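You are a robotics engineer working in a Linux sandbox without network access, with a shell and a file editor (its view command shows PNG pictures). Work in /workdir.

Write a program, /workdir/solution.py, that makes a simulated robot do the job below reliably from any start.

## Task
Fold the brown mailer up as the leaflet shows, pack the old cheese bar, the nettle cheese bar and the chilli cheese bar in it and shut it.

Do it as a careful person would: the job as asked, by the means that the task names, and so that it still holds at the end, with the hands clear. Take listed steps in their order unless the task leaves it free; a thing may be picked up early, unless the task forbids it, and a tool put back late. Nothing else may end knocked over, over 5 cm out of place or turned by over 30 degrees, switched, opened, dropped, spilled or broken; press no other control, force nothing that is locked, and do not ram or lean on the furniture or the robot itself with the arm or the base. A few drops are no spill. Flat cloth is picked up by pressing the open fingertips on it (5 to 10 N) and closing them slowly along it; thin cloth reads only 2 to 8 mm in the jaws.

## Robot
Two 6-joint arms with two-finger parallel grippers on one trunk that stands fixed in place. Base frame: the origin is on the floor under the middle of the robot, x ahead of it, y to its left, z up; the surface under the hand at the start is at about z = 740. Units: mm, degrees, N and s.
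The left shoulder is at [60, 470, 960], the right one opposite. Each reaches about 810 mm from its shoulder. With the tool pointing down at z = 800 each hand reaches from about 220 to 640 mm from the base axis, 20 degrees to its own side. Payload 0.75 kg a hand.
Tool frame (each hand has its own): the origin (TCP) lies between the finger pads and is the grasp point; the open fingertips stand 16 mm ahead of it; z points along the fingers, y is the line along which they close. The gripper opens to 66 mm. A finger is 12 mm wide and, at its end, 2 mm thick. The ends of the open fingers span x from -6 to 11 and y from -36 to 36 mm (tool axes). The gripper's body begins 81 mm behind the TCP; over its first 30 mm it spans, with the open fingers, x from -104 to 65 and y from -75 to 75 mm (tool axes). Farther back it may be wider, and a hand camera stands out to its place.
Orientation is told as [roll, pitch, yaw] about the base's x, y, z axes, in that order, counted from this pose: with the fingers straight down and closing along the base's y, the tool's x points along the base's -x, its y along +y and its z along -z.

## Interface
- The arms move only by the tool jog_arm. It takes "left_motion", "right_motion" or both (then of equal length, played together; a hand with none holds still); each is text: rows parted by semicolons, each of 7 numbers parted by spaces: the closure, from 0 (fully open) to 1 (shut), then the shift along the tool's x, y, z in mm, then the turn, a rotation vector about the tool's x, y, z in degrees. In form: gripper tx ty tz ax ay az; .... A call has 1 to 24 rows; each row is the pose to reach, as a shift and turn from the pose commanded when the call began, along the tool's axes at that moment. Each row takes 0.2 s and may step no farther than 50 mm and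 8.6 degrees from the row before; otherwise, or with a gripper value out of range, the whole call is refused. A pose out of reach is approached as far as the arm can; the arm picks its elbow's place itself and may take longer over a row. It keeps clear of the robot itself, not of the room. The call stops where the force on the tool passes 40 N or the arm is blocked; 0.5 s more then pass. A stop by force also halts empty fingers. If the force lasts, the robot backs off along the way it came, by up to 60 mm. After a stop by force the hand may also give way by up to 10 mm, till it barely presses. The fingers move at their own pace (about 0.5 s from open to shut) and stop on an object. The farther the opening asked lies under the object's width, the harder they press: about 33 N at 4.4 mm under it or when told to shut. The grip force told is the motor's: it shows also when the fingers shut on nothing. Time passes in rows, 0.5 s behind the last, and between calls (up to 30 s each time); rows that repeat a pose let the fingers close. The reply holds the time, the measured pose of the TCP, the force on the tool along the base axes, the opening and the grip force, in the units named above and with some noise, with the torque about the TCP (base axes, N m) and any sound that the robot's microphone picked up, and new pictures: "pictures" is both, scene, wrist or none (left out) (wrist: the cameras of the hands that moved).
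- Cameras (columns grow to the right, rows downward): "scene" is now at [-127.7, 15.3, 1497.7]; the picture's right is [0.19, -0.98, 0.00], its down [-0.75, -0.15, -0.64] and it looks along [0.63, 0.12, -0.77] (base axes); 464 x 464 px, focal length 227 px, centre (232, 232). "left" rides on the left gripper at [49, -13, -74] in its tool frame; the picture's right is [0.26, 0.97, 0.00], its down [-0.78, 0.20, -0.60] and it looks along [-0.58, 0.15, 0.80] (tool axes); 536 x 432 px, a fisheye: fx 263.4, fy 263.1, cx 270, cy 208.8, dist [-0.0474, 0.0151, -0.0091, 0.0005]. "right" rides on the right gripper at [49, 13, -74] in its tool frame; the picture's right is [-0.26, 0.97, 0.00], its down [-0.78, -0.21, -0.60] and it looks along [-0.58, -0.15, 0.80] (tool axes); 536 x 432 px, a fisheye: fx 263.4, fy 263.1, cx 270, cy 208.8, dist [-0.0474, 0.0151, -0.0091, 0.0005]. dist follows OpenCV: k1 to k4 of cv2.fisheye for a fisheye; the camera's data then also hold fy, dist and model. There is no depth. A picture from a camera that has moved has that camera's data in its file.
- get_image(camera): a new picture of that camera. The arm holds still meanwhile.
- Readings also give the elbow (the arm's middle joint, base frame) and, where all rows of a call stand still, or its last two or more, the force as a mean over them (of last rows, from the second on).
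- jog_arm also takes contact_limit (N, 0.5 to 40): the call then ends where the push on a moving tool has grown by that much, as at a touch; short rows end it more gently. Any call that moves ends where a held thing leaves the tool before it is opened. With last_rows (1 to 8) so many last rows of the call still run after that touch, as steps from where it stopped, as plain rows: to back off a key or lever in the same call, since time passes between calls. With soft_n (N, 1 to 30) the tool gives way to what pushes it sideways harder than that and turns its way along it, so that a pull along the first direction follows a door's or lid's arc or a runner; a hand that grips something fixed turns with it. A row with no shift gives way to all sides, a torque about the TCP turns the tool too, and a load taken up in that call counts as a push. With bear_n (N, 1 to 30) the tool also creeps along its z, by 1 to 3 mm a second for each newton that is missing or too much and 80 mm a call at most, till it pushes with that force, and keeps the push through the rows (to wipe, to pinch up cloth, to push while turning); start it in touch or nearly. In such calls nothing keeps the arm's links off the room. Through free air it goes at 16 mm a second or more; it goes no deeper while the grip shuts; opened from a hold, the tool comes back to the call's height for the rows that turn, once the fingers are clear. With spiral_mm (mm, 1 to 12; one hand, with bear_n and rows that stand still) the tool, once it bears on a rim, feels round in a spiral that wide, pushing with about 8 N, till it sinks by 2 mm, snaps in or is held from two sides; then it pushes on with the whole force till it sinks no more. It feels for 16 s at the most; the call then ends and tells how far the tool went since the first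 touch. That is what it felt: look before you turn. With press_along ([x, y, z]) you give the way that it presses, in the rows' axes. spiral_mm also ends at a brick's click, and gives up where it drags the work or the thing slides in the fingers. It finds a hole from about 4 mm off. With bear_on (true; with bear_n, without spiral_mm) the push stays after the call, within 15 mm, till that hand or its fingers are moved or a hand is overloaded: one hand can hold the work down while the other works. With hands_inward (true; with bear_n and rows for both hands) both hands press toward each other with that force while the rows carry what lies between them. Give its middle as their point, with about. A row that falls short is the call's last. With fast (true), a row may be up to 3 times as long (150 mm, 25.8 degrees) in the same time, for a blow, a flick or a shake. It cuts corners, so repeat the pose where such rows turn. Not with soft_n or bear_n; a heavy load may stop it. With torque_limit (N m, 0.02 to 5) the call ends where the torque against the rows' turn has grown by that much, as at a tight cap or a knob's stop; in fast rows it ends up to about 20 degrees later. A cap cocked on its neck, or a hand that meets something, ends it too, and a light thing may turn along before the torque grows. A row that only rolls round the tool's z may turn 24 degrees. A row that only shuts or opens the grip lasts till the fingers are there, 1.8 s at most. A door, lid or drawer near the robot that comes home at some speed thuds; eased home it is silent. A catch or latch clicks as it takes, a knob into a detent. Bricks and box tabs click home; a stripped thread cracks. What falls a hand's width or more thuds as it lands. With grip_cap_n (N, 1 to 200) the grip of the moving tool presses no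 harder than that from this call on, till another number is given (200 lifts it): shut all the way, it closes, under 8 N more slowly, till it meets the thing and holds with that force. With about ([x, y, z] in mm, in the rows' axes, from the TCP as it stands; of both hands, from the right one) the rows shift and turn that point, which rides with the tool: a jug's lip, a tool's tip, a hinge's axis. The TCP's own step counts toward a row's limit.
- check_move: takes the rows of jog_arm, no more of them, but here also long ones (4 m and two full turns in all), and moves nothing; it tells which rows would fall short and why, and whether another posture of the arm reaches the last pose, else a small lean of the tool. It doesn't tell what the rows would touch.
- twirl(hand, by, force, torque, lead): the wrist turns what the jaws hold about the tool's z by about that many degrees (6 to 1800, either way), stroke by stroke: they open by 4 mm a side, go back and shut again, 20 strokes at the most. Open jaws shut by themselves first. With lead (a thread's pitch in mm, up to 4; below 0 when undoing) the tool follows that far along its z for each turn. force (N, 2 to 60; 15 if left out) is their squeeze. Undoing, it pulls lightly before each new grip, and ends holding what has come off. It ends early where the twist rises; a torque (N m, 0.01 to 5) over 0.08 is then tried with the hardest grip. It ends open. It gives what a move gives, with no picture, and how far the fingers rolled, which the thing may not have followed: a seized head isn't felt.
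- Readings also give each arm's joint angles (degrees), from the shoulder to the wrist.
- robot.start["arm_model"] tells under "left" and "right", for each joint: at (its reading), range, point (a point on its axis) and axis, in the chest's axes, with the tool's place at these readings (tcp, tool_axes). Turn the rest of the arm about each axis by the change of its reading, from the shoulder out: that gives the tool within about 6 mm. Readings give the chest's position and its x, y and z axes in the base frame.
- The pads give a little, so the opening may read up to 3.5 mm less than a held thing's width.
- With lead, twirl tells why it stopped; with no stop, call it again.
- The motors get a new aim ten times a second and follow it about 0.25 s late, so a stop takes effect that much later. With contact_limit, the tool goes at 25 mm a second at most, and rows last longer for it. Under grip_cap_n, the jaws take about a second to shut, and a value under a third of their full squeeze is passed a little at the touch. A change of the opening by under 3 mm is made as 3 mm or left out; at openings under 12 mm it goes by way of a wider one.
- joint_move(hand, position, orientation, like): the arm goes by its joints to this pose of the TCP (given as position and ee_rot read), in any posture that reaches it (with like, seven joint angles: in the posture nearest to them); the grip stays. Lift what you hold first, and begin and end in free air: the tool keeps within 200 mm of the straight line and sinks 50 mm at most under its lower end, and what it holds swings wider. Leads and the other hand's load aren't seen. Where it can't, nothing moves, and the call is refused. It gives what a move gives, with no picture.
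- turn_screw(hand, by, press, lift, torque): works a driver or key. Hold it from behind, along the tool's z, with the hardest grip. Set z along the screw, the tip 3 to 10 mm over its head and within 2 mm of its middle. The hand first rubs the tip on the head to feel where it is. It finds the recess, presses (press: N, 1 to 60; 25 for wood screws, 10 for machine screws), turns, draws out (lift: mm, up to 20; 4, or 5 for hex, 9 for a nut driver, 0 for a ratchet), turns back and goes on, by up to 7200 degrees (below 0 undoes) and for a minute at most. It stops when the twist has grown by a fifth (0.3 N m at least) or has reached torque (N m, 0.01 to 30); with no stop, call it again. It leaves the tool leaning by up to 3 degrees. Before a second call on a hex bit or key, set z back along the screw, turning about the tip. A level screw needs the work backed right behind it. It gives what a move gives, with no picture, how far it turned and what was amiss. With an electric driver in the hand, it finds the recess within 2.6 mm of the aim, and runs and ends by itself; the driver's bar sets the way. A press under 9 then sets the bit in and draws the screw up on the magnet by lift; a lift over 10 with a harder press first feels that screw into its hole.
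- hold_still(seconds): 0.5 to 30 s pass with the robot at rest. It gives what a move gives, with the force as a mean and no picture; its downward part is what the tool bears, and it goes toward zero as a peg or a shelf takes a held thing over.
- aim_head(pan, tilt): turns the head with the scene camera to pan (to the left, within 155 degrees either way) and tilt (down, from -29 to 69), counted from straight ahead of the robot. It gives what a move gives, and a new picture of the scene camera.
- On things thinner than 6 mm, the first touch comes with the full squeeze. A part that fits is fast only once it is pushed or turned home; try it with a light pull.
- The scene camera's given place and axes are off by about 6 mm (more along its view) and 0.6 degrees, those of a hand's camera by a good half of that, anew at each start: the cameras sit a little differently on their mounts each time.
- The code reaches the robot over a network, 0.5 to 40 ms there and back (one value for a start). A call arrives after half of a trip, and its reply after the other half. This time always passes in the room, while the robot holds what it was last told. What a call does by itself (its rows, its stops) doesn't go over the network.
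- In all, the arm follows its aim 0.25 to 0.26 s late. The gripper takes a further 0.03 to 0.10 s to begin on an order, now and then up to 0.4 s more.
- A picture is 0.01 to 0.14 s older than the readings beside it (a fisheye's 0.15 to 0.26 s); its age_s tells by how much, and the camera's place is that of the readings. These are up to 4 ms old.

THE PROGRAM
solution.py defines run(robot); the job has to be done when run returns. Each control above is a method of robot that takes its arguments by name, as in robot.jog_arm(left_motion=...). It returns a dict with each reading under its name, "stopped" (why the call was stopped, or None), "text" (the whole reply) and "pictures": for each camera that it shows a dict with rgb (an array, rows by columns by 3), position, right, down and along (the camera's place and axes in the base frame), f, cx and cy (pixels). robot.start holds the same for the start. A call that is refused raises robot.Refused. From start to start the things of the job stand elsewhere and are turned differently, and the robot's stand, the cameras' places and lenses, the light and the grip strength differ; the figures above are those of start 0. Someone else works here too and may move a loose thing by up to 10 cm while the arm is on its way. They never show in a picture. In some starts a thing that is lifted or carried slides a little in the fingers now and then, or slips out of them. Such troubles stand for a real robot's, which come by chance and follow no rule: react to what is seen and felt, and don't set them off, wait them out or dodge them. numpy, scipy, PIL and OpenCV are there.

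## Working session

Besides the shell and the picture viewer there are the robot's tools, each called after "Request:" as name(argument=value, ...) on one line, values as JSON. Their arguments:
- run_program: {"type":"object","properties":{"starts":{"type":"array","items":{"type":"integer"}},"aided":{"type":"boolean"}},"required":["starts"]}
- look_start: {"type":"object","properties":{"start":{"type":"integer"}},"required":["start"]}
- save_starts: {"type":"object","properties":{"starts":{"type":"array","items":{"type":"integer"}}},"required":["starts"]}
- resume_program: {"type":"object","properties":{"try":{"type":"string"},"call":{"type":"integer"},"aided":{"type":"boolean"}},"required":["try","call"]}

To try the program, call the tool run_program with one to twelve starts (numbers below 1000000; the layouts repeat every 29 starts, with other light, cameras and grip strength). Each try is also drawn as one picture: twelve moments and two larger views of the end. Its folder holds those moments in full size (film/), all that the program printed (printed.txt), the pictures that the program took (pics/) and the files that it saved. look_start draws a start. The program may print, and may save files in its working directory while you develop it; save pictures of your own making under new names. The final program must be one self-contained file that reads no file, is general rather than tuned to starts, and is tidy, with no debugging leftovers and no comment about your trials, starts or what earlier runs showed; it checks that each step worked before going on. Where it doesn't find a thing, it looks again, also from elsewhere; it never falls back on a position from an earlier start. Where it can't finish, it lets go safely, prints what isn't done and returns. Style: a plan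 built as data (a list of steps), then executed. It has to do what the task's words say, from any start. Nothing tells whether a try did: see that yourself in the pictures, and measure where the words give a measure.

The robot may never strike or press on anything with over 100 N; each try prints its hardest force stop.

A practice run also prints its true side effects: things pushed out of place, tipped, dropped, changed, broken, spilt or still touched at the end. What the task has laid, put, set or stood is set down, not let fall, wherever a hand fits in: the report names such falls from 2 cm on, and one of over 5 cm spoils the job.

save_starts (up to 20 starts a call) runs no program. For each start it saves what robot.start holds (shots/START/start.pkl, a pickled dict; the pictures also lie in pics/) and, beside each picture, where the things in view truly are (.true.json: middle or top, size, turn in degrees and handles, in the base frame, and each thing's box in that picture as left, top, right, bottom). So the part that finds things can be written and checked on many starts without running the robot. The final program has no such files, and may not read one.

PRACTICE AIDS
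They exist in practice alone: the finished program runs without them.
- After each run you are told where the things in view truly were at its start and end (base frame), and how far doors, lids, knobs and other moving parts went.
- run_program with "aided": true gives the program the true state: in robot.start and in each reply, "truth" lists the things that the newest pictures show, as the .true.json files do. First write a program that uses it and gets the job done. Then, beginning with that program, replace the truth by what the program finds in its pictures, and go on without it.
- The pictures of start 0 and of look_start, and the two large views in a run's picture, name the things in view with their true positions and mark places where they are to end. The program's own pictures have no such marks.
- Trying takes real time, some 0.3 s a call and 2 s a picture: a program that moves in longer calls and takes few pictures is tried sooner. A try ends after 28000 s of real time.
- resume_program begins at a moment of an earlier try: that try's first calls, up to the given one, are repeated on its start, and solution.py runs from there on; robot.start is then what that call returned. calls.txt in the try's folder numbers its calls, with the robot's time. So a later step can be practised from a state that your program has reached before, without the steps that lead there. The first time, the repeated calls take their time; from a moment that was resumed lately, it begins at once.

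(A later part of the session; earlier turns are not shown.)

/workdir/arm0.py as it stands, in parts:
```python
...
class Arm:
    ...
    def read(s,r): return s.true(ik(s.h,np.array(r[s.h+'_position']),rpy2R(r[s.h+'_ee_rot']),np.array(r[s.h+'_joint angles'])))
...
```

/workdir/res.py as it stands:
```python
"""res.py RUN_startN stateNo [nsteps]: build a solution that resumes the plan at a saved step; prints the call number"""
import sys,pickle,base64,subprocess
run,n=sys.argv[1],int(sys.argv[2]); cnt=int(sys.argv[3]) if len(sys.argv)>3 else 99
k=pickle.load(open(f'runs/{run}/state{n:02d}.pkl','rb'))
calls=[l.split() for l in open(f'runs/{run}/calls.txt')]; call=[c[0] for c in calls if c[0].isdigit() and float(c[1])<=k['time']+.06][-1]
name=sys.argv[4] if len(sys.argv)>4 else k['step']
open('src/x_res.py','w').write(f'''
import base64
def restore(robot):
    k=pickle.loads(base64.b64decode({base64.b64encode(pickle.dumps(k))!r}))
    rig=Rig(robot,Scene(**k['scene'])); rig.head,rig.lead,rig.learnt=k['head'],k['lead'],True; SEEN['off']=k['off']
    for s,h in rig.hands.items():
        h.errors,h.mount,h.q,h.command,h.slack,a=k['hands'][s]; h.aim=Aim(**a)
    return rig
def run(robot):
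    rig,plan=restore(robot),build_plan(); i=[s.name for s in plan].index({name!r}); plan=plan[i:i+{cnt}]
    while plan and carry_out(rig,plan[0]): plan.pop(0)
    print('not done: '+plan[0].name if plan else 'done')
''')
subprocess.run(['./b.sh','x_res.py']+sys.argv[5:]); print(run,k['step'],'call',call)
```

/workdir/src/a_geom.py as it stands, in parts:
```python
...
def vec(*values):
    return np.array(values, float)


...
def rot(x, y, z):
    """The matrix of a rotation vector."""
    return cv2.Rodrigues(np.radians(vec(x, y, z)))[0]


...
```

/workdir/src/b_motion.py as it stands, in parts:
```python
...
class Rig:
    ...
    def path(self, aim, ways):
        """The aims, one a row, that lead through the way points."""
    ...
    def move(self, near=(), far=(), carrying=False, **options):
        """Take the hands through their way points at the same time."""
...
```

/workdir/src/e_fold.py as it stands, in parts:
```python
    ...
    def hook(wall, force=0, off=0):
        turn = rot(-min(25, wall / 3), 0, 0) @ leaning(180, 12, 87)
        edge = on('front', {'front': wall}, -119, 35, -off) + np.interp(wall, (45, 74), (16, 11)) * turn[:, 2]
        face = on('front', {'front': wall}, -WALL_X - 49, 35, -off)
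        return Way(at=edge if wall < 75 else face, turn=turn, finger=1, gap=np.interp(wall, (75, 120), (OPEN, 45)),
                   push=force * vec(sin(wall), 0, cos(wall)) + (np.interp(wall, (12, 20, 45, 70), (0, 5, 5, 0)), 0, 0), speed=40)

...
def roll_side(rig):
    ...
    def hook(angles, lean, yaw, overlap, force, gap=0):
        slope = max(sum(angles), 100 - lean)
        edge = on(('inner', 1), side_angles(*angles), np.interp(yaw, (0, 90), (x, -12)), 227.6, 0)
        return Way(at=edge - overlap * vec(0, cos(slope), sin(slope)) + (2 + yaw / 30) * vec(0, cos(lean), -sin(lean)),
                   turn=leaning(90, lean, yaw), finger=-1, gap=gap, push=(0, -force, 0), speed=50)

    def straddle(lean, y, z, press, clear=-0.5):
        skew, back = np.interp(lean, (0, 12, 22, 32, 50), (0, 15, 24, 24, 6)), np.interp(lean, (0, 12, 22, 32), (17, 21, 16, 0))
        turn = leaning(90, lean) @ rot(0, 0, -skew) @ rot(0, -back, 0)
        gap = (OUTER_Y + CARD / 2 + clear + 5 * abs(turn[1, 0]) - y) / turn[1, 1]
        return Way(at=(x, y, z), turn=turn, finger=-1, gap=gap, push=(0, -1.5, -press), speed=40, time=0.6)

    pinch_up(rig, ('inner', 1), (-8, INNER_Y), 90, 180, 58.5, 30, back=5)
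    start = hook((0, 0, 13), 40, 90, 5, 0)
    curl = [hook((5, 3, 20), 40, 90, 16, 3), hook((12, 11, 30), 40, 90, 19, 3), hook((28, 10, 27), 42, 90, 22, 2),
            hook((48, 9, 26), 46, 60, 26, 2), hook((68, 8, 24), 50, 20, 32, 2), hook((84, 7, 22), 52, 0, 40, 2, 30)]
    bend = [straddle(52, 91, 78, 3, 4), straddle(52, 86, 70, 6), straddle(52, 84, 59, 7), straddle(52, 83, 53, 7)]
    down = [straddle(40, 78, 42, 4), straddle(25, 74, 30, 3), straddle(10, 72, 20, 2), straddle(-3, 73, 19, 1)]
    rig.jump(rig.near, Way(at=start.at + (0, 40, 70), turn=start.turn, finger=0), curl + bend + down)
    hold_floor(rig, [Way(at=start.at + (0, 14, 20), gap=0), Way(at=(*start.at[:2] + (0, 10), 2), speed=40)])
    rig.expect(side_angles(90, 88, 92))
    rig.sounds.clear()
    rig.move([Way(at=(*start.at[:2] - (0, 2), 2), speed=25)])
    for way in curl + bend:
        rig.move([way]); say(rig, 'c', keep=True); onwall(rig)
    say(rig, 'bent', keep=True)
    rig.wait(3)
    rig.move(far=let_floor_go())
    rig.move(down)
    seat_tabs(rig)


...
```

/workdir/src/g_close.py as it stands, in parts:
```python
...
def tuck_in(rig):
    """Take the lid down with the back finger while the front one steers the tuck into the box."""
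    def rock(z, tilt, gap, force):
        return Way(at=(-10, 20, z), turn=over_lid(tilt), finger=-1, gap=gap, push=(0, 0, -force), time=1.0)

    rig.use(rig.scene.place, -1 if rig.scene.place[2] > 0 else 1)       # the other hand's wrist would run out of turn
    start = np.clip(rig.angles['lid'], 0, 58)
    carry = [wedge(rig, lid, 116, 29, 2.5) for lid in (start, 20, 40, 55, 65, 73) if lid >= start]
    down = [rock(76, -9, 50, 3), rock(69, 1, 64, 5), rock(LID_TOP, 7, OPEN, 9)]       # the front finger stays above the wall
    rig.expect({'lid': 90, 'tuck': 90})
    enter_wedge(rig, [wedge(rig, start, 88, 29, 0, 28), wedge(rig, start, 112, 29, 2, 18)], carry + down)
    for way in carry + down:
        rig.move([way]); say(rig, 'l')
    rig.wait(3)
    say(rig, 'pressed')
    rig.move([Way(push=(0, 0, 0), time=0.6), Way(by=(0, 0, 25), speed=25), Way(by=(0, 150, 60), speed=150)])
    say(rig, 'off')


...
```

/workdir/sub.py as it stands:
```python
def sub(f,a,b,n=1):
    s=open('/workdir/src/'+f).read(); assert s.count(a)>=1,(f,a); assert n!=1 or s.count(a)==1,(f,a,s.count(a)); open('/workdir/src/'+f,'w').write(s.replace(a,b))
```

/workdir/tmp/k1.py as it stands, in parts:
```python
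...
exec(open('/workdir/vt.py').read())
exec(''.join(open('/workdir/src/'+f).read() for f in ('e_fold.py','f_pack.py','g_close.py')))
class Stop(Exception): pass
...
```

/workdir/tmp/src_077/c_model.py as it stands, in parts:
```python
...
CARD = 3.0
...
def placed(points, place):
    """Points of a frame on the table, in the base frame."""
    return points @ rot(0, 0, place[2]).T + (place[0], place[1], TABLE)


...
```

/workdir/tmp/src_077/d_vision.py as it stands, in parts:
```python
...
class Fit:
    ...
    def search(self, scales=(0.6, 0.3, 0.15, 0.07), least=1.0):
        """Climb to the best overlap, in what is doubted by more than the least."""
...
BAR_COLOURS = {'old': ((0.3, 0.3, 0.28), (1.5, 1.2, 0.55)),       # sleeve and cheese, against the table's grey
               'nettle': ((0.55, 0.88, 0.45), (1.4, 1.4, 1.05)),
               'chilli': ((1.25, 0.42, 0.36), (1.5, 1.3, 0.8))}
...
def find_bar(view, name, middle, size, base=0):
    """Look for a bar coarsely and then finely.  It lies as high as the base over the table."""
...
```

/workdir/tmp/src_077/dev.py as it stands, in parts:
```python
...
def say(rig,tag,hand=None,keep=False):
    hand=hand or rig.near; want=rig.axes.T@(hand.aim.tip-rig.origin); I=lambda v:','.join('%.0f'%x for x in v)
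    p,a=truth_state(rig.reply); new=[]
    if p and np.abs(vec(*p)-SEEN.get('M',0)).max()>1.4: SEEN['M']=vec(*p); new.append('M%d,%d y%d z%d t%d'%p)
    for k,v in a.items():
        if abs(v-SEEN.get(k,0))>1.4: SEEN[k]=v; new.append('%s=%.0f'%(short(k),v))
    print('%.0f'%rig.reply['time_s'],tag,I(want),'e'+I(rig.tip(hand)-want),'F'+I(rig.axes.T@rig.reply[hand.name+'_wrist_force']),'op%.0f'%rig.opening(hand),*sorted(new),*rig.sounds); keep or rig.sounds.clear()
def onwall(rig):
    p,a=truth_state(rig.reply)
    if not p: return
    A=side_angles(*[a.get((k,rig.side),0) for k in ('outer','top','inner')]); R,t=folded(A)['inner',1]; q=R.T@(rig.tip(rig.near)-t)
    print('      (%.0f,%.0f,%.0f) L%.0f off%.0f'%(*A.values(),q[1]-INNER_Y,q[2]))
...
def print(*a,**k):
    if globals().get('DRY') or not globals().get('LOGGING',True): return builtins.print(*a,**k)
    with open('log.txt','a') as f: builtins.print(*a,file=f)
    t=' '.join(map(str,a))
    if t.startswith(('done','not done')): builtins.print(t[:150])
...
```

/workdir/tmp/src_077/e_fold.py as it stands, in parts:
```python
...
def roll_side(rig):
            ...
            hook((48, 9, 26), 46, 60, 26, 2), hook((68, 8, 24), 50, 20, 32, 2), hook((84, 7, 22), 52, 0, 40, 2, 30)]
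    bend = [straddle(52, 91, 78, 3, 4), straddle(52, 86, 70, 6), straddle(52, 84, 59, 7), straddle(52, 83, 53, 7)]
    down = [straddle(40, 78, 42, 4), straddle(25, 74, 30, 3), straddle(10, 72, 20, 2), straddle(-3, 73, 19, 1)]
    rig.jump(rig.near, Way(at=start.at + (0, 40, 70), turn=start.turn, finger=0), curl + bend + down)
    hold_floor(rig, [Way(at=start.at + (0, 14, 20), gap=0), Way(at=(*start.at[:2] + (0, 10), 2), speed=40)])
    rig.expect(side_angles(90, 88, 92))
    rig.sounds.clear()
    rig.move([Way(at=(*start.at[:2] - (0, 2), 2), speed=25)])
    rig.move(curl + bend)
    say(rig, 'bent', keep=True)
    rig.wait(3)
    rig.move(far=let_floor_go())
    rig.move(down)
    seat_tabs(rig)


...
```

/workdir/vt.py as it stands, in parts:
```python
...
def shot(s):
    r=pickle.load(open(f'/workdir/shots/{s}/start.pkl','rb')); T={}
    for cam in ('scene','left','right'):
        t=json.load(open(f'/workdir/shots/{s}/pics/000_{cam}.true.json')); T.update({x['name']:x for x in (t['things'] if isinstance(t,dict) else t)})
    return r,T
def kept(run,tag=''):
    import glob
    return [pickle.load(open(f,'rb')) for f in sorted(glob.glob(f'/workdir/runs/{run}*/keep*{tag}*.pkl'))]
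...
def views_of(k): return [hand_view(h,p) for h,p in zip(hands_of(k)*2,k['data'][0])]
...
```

Request:
resume_program(try="078_start5", call=473, aided=true)

```text
start 5: the program ran to its end; ended at 926 s after 171 calls; force stops 3, the hardest at 40 N; side effects: none; picture: runs/079_start5/film.png
truly, at the start (base frame, mm): brown mailer middle [252.0, 9.0, 741.0], turned -84.0 degrees; old cheese bar middle [403.0, 258.0, 749.0], turned 100.0 degrees; brown mailer inside top [256.0, 10.0, 743.0], turned -84.0 degrees; nettle cheese bar middle [379.0, 394.0, 749.0], turned -50.0 degrees; chilli cheese bar middle [295.0, -309.0, 749.0], turned -134.0 degrees; brown mailer right back ear middle [351.0, -108.0, 741.0], turned to 0.0 degrees (shut 90.0, open 0.0); brown mailer right outer wall middle [265.0, -123.0, 741.0], turned to -0.0 degrees (shut 90.0, open 0.0); brown mailer right wall top middle [269.0, -156.0, 741.0], turned to 0.0 degrees (shut 90.0, open 0.0); brown mailer right lid wing middle [439.0, -87.0, 741.0], turned to 0.0 degrees (shut 90.0, open 0.0); brown mailer back wall middle [341.0, 18.0, 741.0], turned to -0.0 degrees (shut 90.0, open 0.0); brown mailer left lid wing middle [417.0, 140.0, 741.0], turned to 0.0 degrees (shut 90.0, open 0.0); brown mailer left back ear middle [327.0, 143.0, 741.0], turned to 0.0 degrees (shut 90.0, open 0.0); brown mailer right inner wall middle [272.0, -188.0, 741.0], turned to 0.0 degrees (shut 90.0, open 0.0); brown mailer lid middle [427.0, 27.0, 741.0], turned to -0.0 degrees (shut 90.0, open 0.0); brown mailer left inner wall middle [233.0, 207.0, 741.0], turned to 0.0 degrees (shut 90.0, open 0.0); brown mailer left wall top middle [236.0, 174.0, 741.0], turned to 0.0 degrees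 (shut 90.0, open 0.0)
truly, at the end (base frame, mm): brown mailer middle [383.0, -38.0, 741.0], turned -90.0 degrees; old cheese bar middle [498.0, 373.0, 749.0], turned -41.0 degrees; brown mailer inside top [387.0, -38.0, 743.0], turned -90.0 degrees; nettle cheese bar middle [443.0, 474.0, 749.0], turned -149.0 degrees; chilli cheese bar middle [435.0, -441.0, 749.0], turned -148.0 degrees; brown mailer right lid wing middle [442.0, -151.0, 859.0], turned to 1.3 degrees (shut 90.0, open 0.0); brown mailer left lid wing middle [441.0, 77.0, 859.0], turned to 0.1 degrees (shut 90.0, open 0.0); brown mailer left wall top middle [382.0, 103.0, 791.0], turned to 32.7 degrees (shut 90.0, open 0.0); brown mailer left inner wall middle [382.0, 76.0, 805.0], turned to 75.1 degrees (shut 90.0, open 0.0); brown mailer right wall top middle [383.0, -138.0, 801.0], turned to 86.6 degrees (shut 90.0, open 0.0); brown mailer right outer wall middle [383.0, -141.0, 771.0], turned to 89.5 degrees (shut 90.0, open 0.0); brown mailer right inner wall middle [383.0, -134.0, 772.0], turned to 92.7 degrees (shut 90.0, open 0.0); brown mailer left outer wall middle [382.0, 84.0, 765.0], turned to 51.7 degrees (shut 90.0, open 0.0); brown mailer right back ear middle [416.0, -137.0, 770.0], turned to 89.5 degrees (shut 90.0, open 0.0); brown mailer right front ear middle [350.0, -138.0, 770.0], turned to 89.5 degrees (shut 90.0, open 0.0); brown mailer left back ear middle [415.0, 64.0, 770.0], turned to 86.9 degrees (shut 90.0, open 0.0)
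truly, parts that move: brown mailer right back ear turns from 90 (shut) to 0 (open) degrees: 0 at the start, -1.1 to 147.7 on the way, 89.5 at the end; brown mailer right outer wall turns from 90 (shut) to 0 (open) degrees: -0 at the start, -0.1 to 90.4 on the way, 89.5 at the end; brown mailer right wall top turns from 90 (shut) to 0 (open) degrees: 0 at the start, -0.1 to 90.7 on the way, 86.6 at the end; brown mailer right lid wing turns from 90 (shut) to 0 (open) degrees: 0 at the start, 0 to 2 on the way, 1.3 at the end; brown mailer back wall turns from 90 (shut) to 0 (open) degrees: -0 at the start, -0 to 141.9 on the way, 89.9 at the end; brown mailer left lid wing turns from 90 (shut) to 0 (open) degrees: 0 at the start, 0 to 0.1 on the way, 0.1 at the end; brown mailer left back ear turns from 90 (shut) to 0 (open) degrees: 0 at the start, -15.7 to 146.9 on the way, 86.9 at the end; brown mailer right inner wall turns from 90 (shut) to 0 (open) degrees: 0 at the start, 0 to 110.4 on the way, 92.7 at the end
not done: roll the left side wall in
```

```bash
cd /workdir; head -36 runs/079_start5/log.txt | cut -c1-160; grep -A3 "roll the left" runs/078_start1/log.txt runs/078_start6/log.txt runs/074_start3/log.txt | cut -c1-190
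```

```text
== 704 roll the left side wall in lead 1
717 pinch -8,166,-0 e-1,2,-0 F-4,4,28 op61 Lbe=86 Lfe=85 M378,7 y0 z742 t0 Rbe=90 Ri=93 Ro=90 Rt=87
726 lifted -8,166,-0 e-2,2,0 F-6,7,31 op59 Lfe=90 Li=34 Lt=2
741 LOOK 384,9,0 d1.3,0.7,0.1 m0.90/1173 Lfe=82(85) Lbe=82(86) Lt=4(0) Li=19(15)
755 hold -8,-42,2 e-0,-0,0 F-4,-6,26 op0 Li=15 Rfe=90 b=88 f=88
757 c -12,217,17 e5,2,1 F-0,4,-4 op0 Lfe=85 Li=27 Lt=7
      (-0,7,27) L50 off-14
758 c -12,198,43 e1,-2,1 F2,2,-5 op0 Li=36 Lo=12 Lt=11
      (12,11,36) L38 off-10
759 c -12,181,62 e0,-1,1 F2,1,-5 op0 Li=32 Lo=29
      (29,10,32) L34 off-9
761 c -16,155,80 e0,-3,2 F1,2,-6 op0 Li=30 Lo=51 Lt=9
      (51,9,30) L29 off-7
762 c -22,126,87 e0,-3,3 F-4,3,4 op0 Lfe=87 Li=28 Lo=70
      (70,8,28) L26 off-4
764 c -25,105,83 e1,-3,5 F-4,5,4 op30 Lbe=89 Lfe=89 Lo=84 Lt=7
      (84,7,28) L22 off-2
765 c -25,91,78 e0,-0,2 F-4,5,5 op30 Li=32 Lo=90 Lt=11
      (90,11,32) L16 off0
766 c -25,86,70 e1,2,1 F-5,7,12 op32 Li=45 Lt=24
      (90,24,45) L13 off2
768 c -25,84,59 e2,2,-3 F-4,7,6 op34 Li=98 Lt=22
      (90,22,98) L18 off4
769 c -25,83,53 e3,3,-1 F-4,7,11 op35 Li=107 Lt=23
      (90,23,107) L21 off3
769 bent -25,83,53 e3,3,-1 F-4,7,11 op35
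   shut (90.5,46.3,127.0) foot 91.4,5.6 op12.2 ff16 F [ 4. -8. -3.]
   light (90.5,49.2,124.0) foot 91.0,5.4 op14.0 ff4 F [-3.  4.  7.]
   open (88.4,34.9,117.3) foot 71.8,14.0 op30.2 ff1 F [ 0. -0. -4.]
793 ridge -24,97,58 e-13,8,-22 F2,-5,9 op8 Li=120 Lt=59 M445,126 y88 z746 t5 l=-13
   pressed (90.4,59.5,120.0) foot 96.9,4.0 op8.3 ff16 F [ 1. -1. -1.]
roll the left side wall in: stopped in row 8 (left hand): the force on the tool passed its limit at 40 N (the readings are from after the stop); the commanded p
824 LOOK 387,-30,0 d1.0,-0.5,-0.0 m0.84/1000 Lo=49? Lt=41(33) Li=71(75)
== 824 roll the left side wall in lead 1
838 hold -8,-42,2 e1,1,-0 F-0,-1,25 op0 Lo=51 Lt=33 M382,-32 y0 z741 t0 l=0
840 c -12,217,17 e-1,-4,2 F-0,-1,-5 op0 Lfe=86 Li=75
runs/078_start1/log.txt:== 640 roll the left side wall in lead 1
runs/078_start1/log.txt-655 pinch -8,166,2 e-0,2,-0 F-4,3,25 op59 click, click
runs/078_start1/log.txt-663 lifted -8,166,2 e0,5,0 F-7,7,28 op54 Li=33
runs/078_start1/log.txt-679 LOOK 382,5,-1 d0.3,-1.1,0.2 m0.93/1171 Lt=4(-0) Li=17(13)
--
runs/078_start6/log.txt:== 666 roll the left side wall in lead 1
runs/078_start6/log.txt-681 pinch -8,166,0 e-1,1,-0 F-5,3,27 op59 click, click
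runs/078_start6/log.txt-690 lifted -8,166,0 e-1,4,1 F-6,5,29 op54 Li=33
runs/078_start6/log.txt-706 LOOK 381,0,-4 d0.7,0.9,0.5 m0.93/1141 Lt=4(-0) Li=19(13)
--
runs/074_start3/log.txt:== 674 roll the left side wall in lead 1
runs/074_start3/log.txt-689 pinch -8,166,1 e-2,2,0 F-5,3,29 op59 click, click
runs/074_start3/log.txt-698 lifted -8,166,1 e-2,4,0 F-3,3,28 op55 Li=34
runs/074_start3/log.txt-715 LOOK 380,6,-3 d0.7,-0.1,0.6 m0.93/1161 Lt=4(-0) Li=18(15)
```

```bash
cd /workdir && python3 - <<'E'
from sub import sub
sub('e_fold.py','hook((68, 8, 24), 50, 20, 32, 2), hook((84, 7, 22), 52, 0, 40, 2, 30)]','hook((68, 8, 24), 50, 20, 36, 2), hook((84, 7, 24), 52, 0, 48, 2, 30)]')
sub('e_fold.py','bend = [straddle(52, 91, 78, 3, 4), straddle(52, 86, 70, 6), straddle(52, 84, 59, 7), straddle(52, 83, 53, 7)]',
 'bend = [straddle(52, 96, 73, 2, 4), straddle(52, 90, 69, 6), straddle(52, 86, 61, 8), straddle(52, 85, 53, 8)]')
E
python3 res.py 078_start5 9 1
```

```text
078_start5 roll the left side wall in call 473
```

Request:
resume_program(try="078_start5", call=473, aided=true)

```text
start 5: the program ran to its end; ended at 812 s after 78 calls; force stops 0; side effects: none; picture: runs/080_start5/film.png
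truly, at the start (base frame, mm): brown mailer middle [252.0, 9.0, 741.0], turned -84.0 degrees; old cheese bar middle [403.0, 258.0, 749.0], turned 100.0 degrees; brown mailer inside top [256.0, 10.0, 743.0], turned -84.0 degrees; nettle cheese bar middle [379.0, 394.0, 749.0], turned -50.0 degrees; chilli cheese bar middle [295.0, -309.0, 749.0], turned -134.0 degrees; brown mailer right back ear middle [351.0, -108.0, 741.0], turned to 0.0 degrees (shut 90.0, open 0.0); brown mailer right outer wall middle [265.0, -123.0, 741.0], turned to -0.0 degrees (shut 90.0, open 0.0); brown mailer right wall top middle [269.0, -156.0, 741.0], turned to 0.0 degrees (shut 90.0, open 0.0); brown mailer right lid wing middle [439.0, -87.0, 741.0], turned to 0.0 degrees (shut 90.0, open 0.0); brown mailer back wall middle [341.0, 18.0, 741.0], turned to -0.0 degrees (shut 90.0, open 0.0); brown mailer left lid wing middle [417.0, 140.0, 741.0], turned to 0.0 degrees (shut 90.0, open 0.0); brown mailer left back ear middle [327.0, 143.0, 741.0], turned to 0.0 degrees (shut 90.0, open 0.0); brown mailer right inner wall middle [272.0, -188.0, 741.0], turned to 0.0 degrees (shut 90.0, open 0.0); brown mailer lid middle [427.0, 27.0, 741.0], turned to -0.0 degrees (shut 90.0, open 0.0); brown mailer left inner wall middle [233.0, 207.0, 741.0], turned to 0.0 degrees (shut 90.0, open 0.0); brown mailer left wall top middle [236.0, 174.0, 741.0], turned to 0.0 degrees (shut 90.0, open 0.0)
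truly, at the end (base frame, mm): brown mailer middle [383.0, 2.0, 741.0], turned -90.0 degrees; old cheese bar middle [498.0, 373.0, 749.0], turned -41.0 degrees; brown mailer inside top [387.0, 2.0, 743.0], turned -90.0 degrees; nettle cheese bar middle [443.0, 474.0, 749.0], turned -149.0 degrees; chilli cheese bar middle [435.0, -441.0, 749.0], turned -148.0 degrees; brown mailer left lid wing middle [443.0, 116.0, 859.0], turned to 0.1 degrees (shut 90.0, open 0.0); brown mailer right lid wing middle [443.0, -112.0, 859.0], turned to 1.4 degrees (shut 90.0, open 0.0); brown mailer left wall top middle [383.0, 102.0, 801.0], turned to 86.9 degrees (shut 90.0, open 0.0); brown mailer right wall top middle [384.0, -98.0, 801.0], turned to 86.6 degrees (shut 90.0, open 0.0); brown mailer left outer wall middle [383.0, 105.0, 771.0], turned to 89.5 degrees (shut 90.0, open 0.0); brown mailer right outer wall middle [384.0, -102.0, 771.0], turned to 89.5 degrees (shut 90.0, open 0.0); brown mailer left inner wall middle [383.0, 98.0, 772.0], turned to 92.4 degrees (shut 90.0, open 0.0); brown mailer right inner wall middle [384.0, -95.0, 772.0], turned to 92.7 degrees (shut 90.0, open 0.0); brown mailer left back ear middle [416.0, 102.0, 770.0], turned to 89.5 degrees (shut 90.0, open 0.0); brown mailer left front ear middle [350.0, 102.0, 770.0], turned to 89.5 degrees (shut 90.0, open 0.0); brown mailer right front ear middle [350.0, -98.0, 770.0], turned to 89.5 degrees (shut 90.0, open 0.0)
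truly, parts that move: brown mailer right back ear turns from 90 (shut) to 0 (open) degrees: 0 at the start, 0 to 89.5 on the way, 89.5 at the end; brown mailer right outer wall turns from 90 (shut) to 0 (open) degrees: -0 at the start, -0 to 89.5 on the way, 89.5 at the end; brown mailer right wall top turns from 90 (shut) to 0 (open) degrees: 0 at the start, 0 to 86.7 on the way, 86.6 at the end; brown mailer right lid wing turns from 90 (shut) to 0 (open) degrees: 0 at the start, 0 to 1.4 on the way, 1.4 at the end; brown mailer back wall turns from 90 (shut) to 0 (open) degrees: -0 at the start, -0 to 89.3 on the way, 89.3 at the end; brown mailer left lid wing turns from 90 (shut) to 0 (open) degrees: 0 at the start, 0 to 0.1 on the way, 0.1 at the end; brown mailer left back ear turns from 90 (shut) to 0 (open) degrees: 0 at the start, 0 to 90.1 on the way, 89.5 at the end; brown mailer right inner wall turns from 90 (shut) to 0 (open) degrees: 0 at the start, 0 to 92.7 on the way, 92.7 at the end
done
```

```bash
cd /workdir; sed -n 12,36p runs/080_start5/log.txt | cut -c1-160
```

```text
760 c -16,155,80 e1,-2,2 F1,2,-5 op0 Li=30 Lo=50 Lt=9
      (50,9,30) L30 off-7
762 c -22,126,83 e0,-2,3 F-4,3,4 op0 Lfe=88 Li=27 Lo=70 Lt=7
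      (70,7,27) L22 off-4
764 c -25,108,76 e0,-3,5 F-3,3,3 op30 Lbe=89 Lfe=89 Li=26 Lo=85
      (85,6,26) L13 off-2
765 c -25,96,73 e1,1,0 F-5,7,5 op21 Li=31 Lo=90 Lt=13
      (90,13,31) L8 off0
766 c -25,90,69 e1,1,0 F-5,9,11 op26 Li=35 Lt=32
      (90,32,35) L8 off2
768 c -25,86,61 e1,3,-6 F-4,6,9 op29 Li=30 Lt=83
      (90,83,30) L9 off4
769 c -25,85,53 e1,3,-4 F-4,7,10 op32 Lt=99
      (90,99,29) L13 off4
769 bent -25,85,53 e1,3,-4 F-4,7,10 op32
   shut (90.3,73.1,107.1) foot 97.0,2.5 op8.6 ff21 F [ 3. -4. -3.]
   light (89.7,80.5,99.9) foot 97.0,1.8 op9.7 ff3 F [-2.  4.  5.]
   open (89.6,80.6,98.6) foot 95.8,1.8 op29.5 ff0 F [ 0.  0. -4.]
793 ridge -24,97,60 e-2,0,-0 F2,-3,31 op0 Li=92 Lt=87 M383,2 y0 z742 t0 click, click
   pressed (89.5,86.9,92.4) foot 95.8,1.0 op0.0 ff16 F [ 1. -2. -5.]
812 LOOK 389,5,1 d1.6,1.0,0.6 m0.88/1030 Lo=89
done
```

```bash
cd /workdir && python3 - <<'E'
from sub import sub
sub('e_fold.py','''    for way in curl + bend:
        rig.move([way]); say(rig, 'c', keep=True); onwall(rig)
''','''    rig.move(curl + bend)
''')
sub('g_close.py','''    for way in carry + down:
        rig.move([way]); say(rig, 'l')
''','''    rig.move(carry)
    say(rig, 'carried')
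    rig.move(down)
''')
E
./b.sh
sed -n 8,29p runs/078_start5/log.txt | cut -c1-150; for d in runs/078_*; do echo "$d: $(grep -c '^==' $d/log.txt) $(grep -E '^[a-z].*: ' $d/log.txt | grep -v 'not done' | cut -c1-110 | sort | uniq -c | tr '\n' ';')"; done; grep -h "in hand\|in box" runs/078_*/log.txt | cut -c1-100 | paste - - | cut -c1-170
```

```text
== 85 lay the blank out lead 1
    old 0.74 [404.2 263.  101. ]
    nettle 0.64 [376.  396.7 129. ]
    chilli 0.69 [ 300.9 -310.4   47. ]
102 LOOK 256,11,6 d0.0,0.0,0.0 m0.92/989 
    old left 0 4 0.83 [405.2 263.2 101. ] [-2.2  3.2  1. ]
115 grip 0,0,6 e1,1,-2 F-1,1,6 op46 M252,9 y6 z741 t0
125 down 0,-0,5 e-3,-3,-2 F-2,-1,3 op46
   moved old [500.  380.  -40.2]
140 LOOK 256,11,6 d-0.1,-0.3,0.0 m0.92/994 
    nettle left 0 4 0.79 [381.7 399.2 129. ] [-1.7  3.2 -1. ]
152 grip 0,-0,6 e1,0,-2 F-0,-1,4 op46
160 down 0,0,5 e-1,0,-1 F1,-0,3 op46
   moved nettle [440.  480.   31.3]
174 LOOK 256,11,6 d-0.2,-0.2,0.0 m0.93/990 
    chilli right 0 4 0.82 [ 300.2 -308.3   47. ] [ 0.9 -1.4  1. ]
188 grip 0,-0,6 e-1,-0,-2 F-1,-0,3 op46
194 down 0,0,5 e-1,-0,-1 F2,1,2 op46
   moved chilli [ 440.  -440.    33.9]
208 LOOK 256,11,6 d-0.4,-0.2,0.0 m0.93/983 
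219 slid 367,231,73 e-1,1,2 F5,-4,-3 op66 M295,69 y6 z742 t0
228 LOOK 298,71,7 d-1.0,0.2,0.6 m0.95/1183 
runs/078_start1: 17 
runs/078_start10: 18       3 tuck the lid in: the left hand cannot reach;
runs/078_start13: 18       1 pack the old cheese bar: stopped in row 5 (left hand): the held thing left the tool; the commanded pose is now;
runs/078_start2: 5       3 raise the back wall: the left hand cannot reach;
runs/078_start4: 19       1 lay the blank out: stopped in row 5 (right hand): the held thing left the tool; the commanded pose is now the ;      3 tuck the lid in: the left hand cannot reach;
runs/078_start5: 11       1 roll the left side wall in: stopped in row 12 (left hand): the force on the tool passed its limit at 40 N (the;      1 roll the left side wall in: stopped in row 8 (left hand): the force on the tool passed its limit at 40 N (the ;      1 roll the left side wall in: the fingers do not hold a rolled wall;
runs/078_start6: 17 
runs/078_start8: 17 
runs/078_start9: 19       1 lay the blank out: stopped in row 5 (left hand): the held thing left the tool; the commanded pose is now the m;      3 tuck the lid in: the left hand cannot reach;
   in hand 0.77 [-1. -2.] 1 [-0.3 -2.4  1. ]	   in box old 0.68 [395.  -53.6  -2. ] [ 2.2 -1.4 -2. ]
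   in hand 0.73 [-4.  -2.1] 1 [-0.4 -2.9  0. ]	   in box nettle 0.63 [395.8  51.4 171. ] [-2.  -6.3 -1. ]
   in hand 0.77 [-1.  2.] -1 [ 0.5 -3.6 -1. ]	   in box chilli 0.77 [392.3  -0.6   0. ] [ 1.5 -2.4  1. ]
   in hand 0.76 [-4.  -1.7] 1 [-3.1 -1.4  2. ]	   in box old 0.71 [394.1 -49.7   6. ] [0.5 8.3 1. ]
   in hand 0.70 [-3.1 -1.9] -1 [-2.8 -0.7  0. ]	   in box nettle 0.63 [384.6  47.6   0. ] [-0.9 -2.3  2. ]
   in hand 0.74 [-0.1  2.1] -1 [ 1.3 -2.4  0. ]	   in box chilli 0.76 [386.6  -4.1   6. ] [ 0.1 -1.   1. ]
   in hand 0.64 [ 4.2 -0.9] 3 [ 0.8 -0.8  3. ]	   in box old 0.37 [428.1 -48.2   4. ] [  40.9 -202.3   27. ]
   in hand 0.70 [ 2.3 -1.5] 8 [-0.2 -2.4 -1. ]	   in box old 0.69 [405.1 -48.3   9. ] [0.8 6.6 0. ]
   in hand 0.71 [ 2. -2.] -1 [-1.1 -2.2 -1. ]	   in box nettle 0.62 [403.8  42.9  -6. ] [ -0.4 -10.2   0. ]
   in hand 0.77 [1.  1.9] 1 [ 3. -3.  1.]	   in box chilli 0.76 [399.2  -3.1   0. ] [-0.  -1.1 -1. ]
   in hand 0.78 [-4.2 -1.5] 0 [ 0.4 -1.   0. ]	   in box old 0.65 [401.6 -58.6  11. ] [-1.9  1.1  0. ]
   in hand 0.61 [-0.3  1.3] -2 [ 0.3  2.2 -2. ]	   in box nettle 0.63 [387.7  46.8   0. ] [-0.8 -1.5  0. ]
   in hand 0.82 [-3.9  0.5] 1 [-1.9 -2.3  1. ]	   in box chilli 0.75 [391.6  -5.7   9. ] [-1.9 -0.   0. ]
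   in hand 0.69 [ 0.1 -1.9] 2 [ 1.2 -1.6  1. ]	   in box old 0.68 [391.  -45.7  -6. ] [ 1.8  8.8 -2. ]
   in hand 0.66 [2.1 0.1] 0 [ 2.1 -0.2  0. ]	   in box nettle 0.61 [397.4  47.8 169. ] [ 0.2 -6.8 -1. ]
   in hand 0.82 [-1.   2.1] -2 [-0.1 -2.  -2. ]	   in box chilli 0.73 [388.7  -1.   -2. ] [0.5 0.5 1. ]
   in hand 0.74 [-0.9 -2.1] 2 [-0.5 -2.1  1. ]	   in box old 0.68 [376.7 -44.8  -4. ] [1.2 8.  1. ]
   in hand 0.68 [-0.9 -2.1] 2 [-1.6 -1.9  1. ]	   in box nettle 0.63 [388.   52.6 167. ] [-0.5 -0.6 -1. ]
   in hand 0.75 [-0.9  2.1] -0 [-2.  -3.1  0. ]	   in box chilli 0.75 [379.5  -4.4  -6. ] [-1.  -4.5 -1. ]
   in hand 0.71 [-2.1 -1.6] 1 [-0.1  1.6  1. ]	   in box old 0.70 [388.3 -53.8   8. ] [-1.1 11.8  1. ]
   in hand 0.63 [-0.1 -2.1] -1 [-2.4  1.  -1. ]	   in box nettle 0.62 [386.   39.5  -2. ] [ 0.6 -2.8  0. ]
   in hand 0.79 [-1.1 -0.1] -1 [1.6 1.  0. ]	   in box chilli 0.74 [386.7  -5.7   4. ] [-0.6  4.9  0. ]
```

```bash
cd /workdir && for s in 13 4 9; do echo "--- $s"; grep -B4 -A9 "left the tool" runs/078_start$s/log.txt | cut -c1-130; done; grep -h -B1 -A1 "stopped\|left the" runs/078_start13/calls.txt | cut -c1-260 | head; tail -3 runs/078_start13/calls.txt | cut -c1-200
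```

```text
--- 13
    chilli 0.60 [ 498.9 -193.9  107. ]
    old left 180 16 0.82 [581.4 379.1 141. ] [-2.8  4.   0. ]
773 grip 2,0,6 e-1,-1,-1 F-3,-1,3 op46 click, click
   in hand 0.64 [ 4.2 -0.9] 3 [ 0.8 -0.8  3. ]
pack the old cheese bar: stopped in row 5 (left hand): the held thing left the tool; the commanded pose is now the measured one
808 LOOK 396,-2,1 d0.7,-0.7,-0.4 m0.88/973 
   in box old 0.37 [428.1 -48.2   4. ] [  40.9 -202.3   27. ]
== 808 pack the old cheese bar lead 1
    old 0.66 [386.8 153.4 158. ]
    nettle 0.62 [453.5 450.5 139. ]
    chilli 0.60 [ 498.9 -193.9  107. ]
    old left 180 28 0.79 [385.3 155.1 157. ] [-1.9  1.   0. ]
    old left 180 22 0.79 [387.6 155.2 157. ] [0.4 1.2 0. ]
840 grip 3,0,6 e-1,0,-1 F-5,2,2 op49
--- 4
   moved old [440.  440.  -33.9]
135 LOOK 374,-18,-27 d-0.0,0.0,-0.0 m0.96/1198 
    chilli right 0 4 0.86 [ 489.1 -356.3  146. ] [-3.4 -2.6 -1. ]
153 grip 0,0,6 e2,1,-1 F-0,1,5 op46
lay the blank out: stopped in row 5 (right hand): the held thing left the tool; the commanded pose is now the measured one
180 LOOK 373,-18,-27 d-0.1,0.0,0.0 m0.96/1198 
== 180 lay the blank out lead -1
    old 0.76 [436.6 440.7 146. ]
    nettle 0.67 [595.9 208.9  17. ]
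    chilli 0.78 [ 495.9 -355.7  137. ]
198 LOOK 373,-18,-27 d-0.0,0.2,-0.0 m0.96/1198 
    chilli right 0 4 0.85 [ 493.  -355.7  137. ] [-3.5 -2.   0. ]
214 grip 0,-0,6 e2,-1,-2 F-1,2,4 op46
224 down 0,-0,5 e0,0,-0 F1,-2,3 op46
--- 9
    chilli 0.78 [ 452.7 -389.5  146. ]
106 LOOK 279,-139,24 d0.0,0.0,0.0 m0.94/995 
    old left 0 4 0.81 [430.7 121.1 165. ] [1.4 4.7 0. ]
125 grip 0,0,6 e1,1,-2 F0,0,4 op46 M274,-137 y23 z741 t0
lay the blank out: stopped in row 5 (left hand): the held thing left the tool; the commanded pose is now the measured one
152 LOOK 279,-139,24 d-0.0,-0.1,-0.0 m0.95/1002 
== 152 lay the blank out lead -1
    old 0.77 [426.  119.4 161. ]
    nettle 0.65 [604.2 227.7   9. ]
    chilli 0.78 [ 452.7 -389.5  146. ]
174 LOOK 279,-139,24 d-0.1,0.0,-0.0 m0.96/995 
    old left 0 4 0.82 [426.4 120.4 161. ] [-2.  4.  0.]
188 grip 0,0,6 e-1,2,-1 F-2,1,4 op46
194 down 0,-0,5 e-1,0,-0 F1,0,3 op46
805 1243.7 s get_image
806 1246.1 s joint_move
807 1247.5 s joint_move
```

```bash
cd /workdir && cat > tmp/moves.py <<'E'
import re,sys,glob,numpy as np
for d in sorted(sum((glob.glob(f'runs/{r}_*') for r in sys.argv[1:]),[])):
    last={}; out=[]; M=None
    for l in open(d+'/log.txt'):
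        m=re.match(r'\s+(moved )?(old|nettle|chilli) [^\[]*\[([^\]]*)\]',l)
        if l.startswith('=='): step=l[3:].strip()[:28]
        if m:
            p=np.array(m[3].split(),float)
            if not m[1] and m[2] in last and np.linalg.norm(p[:2]-last[m[2]][:2])>28: out.append('%s: %s %s->%s'%(step,m[2],last[m[2]][:2].round(),p[:2].round()))
            last[m[2]]=p
        m=re.match(r'\d+ LOOK (-?\d+),(-?\d+),(-?\d+)',l)
        if m:
            p=np.array(m.groups(),float)
            if M is not None and np.linalg.norm(p[:2]-M[:2])>20 and 'lay the' not in step and 'back wall' not in step: out.append('%s: box %s->%s'%(step,M,p))
            M=p
    print(d[5:],*out,sep=' | ')
E
python3 tmp/moves.py 074 078 | cut -c1-300
```

```text
074_start0 | 1094 tuck the lid in lead 1: box [387.  -4.  -1.]->[420.  -6.  -3.] | 1147 tuck the lid in lead 1: box [420.  -6.  -3.]->[446.  -8.  -7.] | 1183 tuck the lid in lead 1: box [446.  -8.  -7.]->[473. -13. -10.]
074_start11 | 738 pack the old cheese bar : old [590. 204.]->[653. 176.] | 768 pack the old cheese bar : old [653. 176.]->[590. 204.] | 799 pack the old cheese bar : old [590. 204.]->[653. 176.]
074_start19
074_start22 | 1068 tuck the lid in lead 1: box [389.   6.  -5.]->[414.   4. -10.] | 1122 tuck the lid in lead 1: box [414.   4. -10.]->[440.  -5. -13.] | 1158 tuck the lid in lead 1: box [440.  -5. -13.]->[466. -14. -17.]
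074_start3 | 1147 tuck the lid in lead 1: box [389.   5.  -2.]->[425.   1.  -6.] | 1201 tuck the lid in lead 1: box [425.   1.  -6.]->[453.  -6. -10.] | 1239 tuck the lid in lead 1: box [453.  -6. -10.]->[480. -15. -14.]
074_start7 | 1178 tuck the lid in lead 1: box [383.   7.  -4.]->[419.   3.  -4.] | 1233 tuck the lid in lead 1: box [419.   3.  -4.]->[447.  -3.  -9.] | 1269 tuck the lid in lead 1: box [447.  -3.  -9.]->[473. -11. -12.]
078_start1
078_start10
078_start13 | 808 pack the old cheese bar : old [581. 379.]->[387. 153.]
078_start2
078_start4
078_start5 | 704 roll the left side wall : box [384.   9.   0.]->[417. -38.  20.] | 845 roll the left side wall : box [417. -38.  20.]->[402. -13.  22.]
078_start6
078_start8
078_start9
```

```bash
cd /workdir && cat > tmp/first.py <<'E'
import sys,glob; sys.path.insert(0,'/workdir')
exec(open('/workdir/vt.py').read())
for d in sorted(glob.glob('runs/074_*')+glob.glob('runs/078_*')):
    T=shot(int(d.split('start')[1])%29)[1]; L=open(d+'/log.txt').read(); o=[]
    for n in BAR_COLOURS:
        p=np.array(re.search(r'    %s [\d.]+ \[([^\]]*)\]'%n,L)[1].split(),float); o.append(np.linalg.norm(p[:2]-T[n+' cheese bar']['centre'][:2]))
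    p=np.array(re.search(r'found \[([^\]]*)\]',L)[1].split(),float); o.append(np.linalg.norm(p[:2]-T['brown mailer']['centre'][:2]))
    print(d[5:],np.round(o),end='; ')
# how well absent bars match in the whole box
print()
for run in ('078_start13','078_start1','078_start4','078_start8'):
    for k in kept(run,'look'):
        if k['time']<700 or abs(k['angles'].get('tuck',0))>10 or ('inner',1) not in k['angles'] or k['angles']['inner',1]<80: continue
        V=views_of(k); T={t['name']:t for t in k['truth']}; o=[]
        for n in BAR_COLOURS:
            r=[find_bar(v,n,placed(vec(0,0,0),k['place']),150,CARD) for v in V]; m,p=max(r,key=lambda x:x[0]); t=T.get(n+' cheese bar'); ins=t and t['centre'][2]>751
            q=rot(0,0,-k['place'][2])[:2,:2]@(p[:2]-k['place'][:2])
            o.append('%s%s %.2f (%.0f,%.0f) [%s]'%(n[0],'*' if ins else ' ',m,*q,' '.join('%.2f'%x[0] for x in r)))
        print(run[4:],'%.0f'%k['time'],*o,flush=True)
E
python3 tmp/first.py
```

```text
074_start0 [20. 12. 18. 16.]; 074_start11 [11. 14. 17. 14.]; 074_start19 [24. 17. 15. 21.]; 074_start22 [ 5.  1. 10.  2.]; 074_start3 [ 7.  6. 11.  6.]; 074_start7 [3. 6. 9. 4.]; 078_start1 [6. 2. 3. 7.]; 078_start10 [9. 9. 9. 8.]; 078_start13 [14. 20. 17. 13.]; 078_start2 [ 9.  6. 12. 13.]; 078_start4 [11. 11.  7. 10.]; 078_start5 [18. 18. 15. 17.]; 078_start6 [ 8. 14.  9.  3.]; 078_start8 [15. 15. 16. 14.]; 078_start9 [12. 13. 12.  8.]; 
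start13 756 o  0.40 (-45,-48) [0.36 0.40 0.38 0.40] n  0.24 (33,-38) [0.23 0.24 0.22 0.22] c  0.30 (-33,-24) [0.23 0.24 0.30 0.30]
start13 808 o  0.40 (-51,-44) [0.35 0.39 0.38 0.40] n  0.23 (27,-64) [0.23 0.22 0.22 0.21] c  0.30 (-21,-92) [0.23 0.30 0.29 0.30]
start13 874 o* 0.69 (8,-45) [0.69 0.48 0.34 0.56] n  0.45 (7,-54) [0.45 0.27 0.25 0.34] c  0.30 (-45,39) [0.30 0.22 0.24 0.30]
start13 927 o* 0.69 (8,-45) [0.69 0.49 0.33 0.56] n* 0.62 (7,44) [0.45 0.62 0.59 0.35] c  0.30 (-37,-8) [0.29 0.30 0.28 0.29]
start13 979 o* 0.67 (8,-58) [0.67 0.48 0.39 0.46] n* 0.63 (9,53) [0.46 0.63 0.54 0.29] c* 0.76 (3,-1) [0.75 0.72 0.76 0.74]
start1 746 o  0.39 (-44,-41) [0.35 0.39 0.32 0.39] n  0.22 (-29,35) [0.22 0.20 0.22 0.19] c  0.31 (5,-9) [0.26 0.29 0.31 0.27]
start1 801 o* 0.68 (7,-55) [0.68 0.54 0.40 0.61] n  0.45 (7,-55) [0.45 0.31 0.24 0.36] c  0.29 (7,-55) [0.29 0.26 0.29 0.28]
start1 855 o* 0.69 (7,-54) [0.69 0.54 0.39 0.61] n* 0.63 (9,56) [0.46 0.63 0.56 0.43] c  0.29 (7,-55) [0.29 0.27 0.27 0.27]
start1 905 o* 0.68 (7,-58) [0.68 0.47 0.38 0.50] n* 0.64 (8,53) [0.46 0.64 0.53 0.32] c* 0.77 (5,-1) [0.75 0.75 0.77 0.75]
start1 812 o  0.38 (28,75) [0.32 0.38 0.30 0.37] n  0.25 (-32,-47) [0.22 0.23 0.24 0.25] c  0.29 (-41,25) [0.27 0.27 0.28 0.29]
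start1 866 o* 0.71 (9,-48) [0.71 0.58 0.38 0.63] n  0.47 (9,-50) [0.47 0.35 0.29 0.38] c  0.33 (9,-60) [0.30 0.33 0.30 0.32]
start1 919 o* 0.70 (8,-48) [0.70 0.59 0.39 0.63] n* 0.62 (8,53) [0.60 0.62 0.62 0.38] c  0.33 (7,-60) [0.31 0.33 0.30 0.29]
start1 970 o* 0.68 (9,-59) [0.68 0.53 0.40 0.54] n* 0.63 (7,53) [0.57 0.63 0.59 0.38] c* 0.76 (6,-2) [0.75 0.75 0.76 0.73]
start1 756 o  0.40 (-45,-48) [0.36 0.40 0.38 0.40] n  0.24 (33,-38) [0.23 0.24 0.22 0.22] c  0.30 (-33,-24) [0.23 0.24 0.30 0.30]
start1 808 o  0.40 (-51,-44) [0.35 0.39 0.38 0.40] n  0.23 (27,-64) [0.23 0.22 0.22 0.21] c  0.30 (-21,-92) [0.23 0.30 0.29 0.30]
start1 874 o* 0.69 (8,-45) [0.69 0.48 0.34 0.56] n  0.45 (7,-54) [0.45 0.27 0.25 0.34] c  0.30 (-45,39) [0.30 0.22 0.24 0.30]
start1 927 o* 0.69 (8,-45) [0.69 0.49 0.33 0.56] n* 0.62 (7,44) [0.45 0.62 0.59 0.35] c  0.30 (-37,-8) [0.29 0.30 0.28 0.29]
start1 979 o* 0.67 (8,-58) [0.67 0.48 0.39 0.46] n* 0.63 (9,53) [0.46 0.63 0.54 0.29] c* 0.76 (3,-1) [0.75 0.72 0.76 0.74]
start4 856 o  0.41 (-48,-49) [0.35 0.39 0.38 0.41] n  0.23 (75,-68) [0.23 0.22 0.23 0.22] c  0.30 (3,10) [0.24 0.25 0.29 0.30]
start4 909 o* 0.65 (8,-54) [0.65 0.46 0.45 0.55] n  0.43 (8,-54) [0.43 0.23 0.28 0.32] c  0.32 (-1,12) [0.27 0.26 0.25 0.32]
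start4 965 o* 0.66 (9,-53) [0.66 0.46 0.45 0.54] n* 0.62 (8,52) [0.60 0.62 0.62 0.31] c  0.30 (-36,12) [0.29 0.28 0.30 0.28]
start4 1017 o* 0.65 (9,-58) [0.65 0.43 0.38 0.47] n* 0.63 (6,59) [0.54 0.63 0.57 0.30] c* 0.75 (4,-0) [0.74 0.75 0.75 0.75]
start8 776 o  0.37 (57,-62) [0.37 0.36 0.34 0.37] n  0.28 (-27,37) [0.24 0.21 0.28 0.19] c  0.32 (-19,-96) [0.26 0.32 0.29 0.31]
start8 834 o* 0.69 (7,-47) [0.69 0.56 0.38 0.59] n  0.45 (6,-48) [0.45 0.35 0.26 0.37] c  0.34 (26,-94) [0.31 0.34 0.26 0.28]
start8 887 o* 0.69 (7,-45) [0.69 0.57 0.43 0.59] n* 0.63 (9,45) [0.55 0.63 0.62 0.46] c  0.34 (24,-93) [0.31 0.34 0.28 0.30]
start8 938 o* 0.67 (6,-61) [0.67 0.48 0.40 0.51] n* 0.63 (9,54) [0.46 0.63 0.55 0.40] c* 0.75 (6,-5) [0.72 0.75 0.75 0.75]
```

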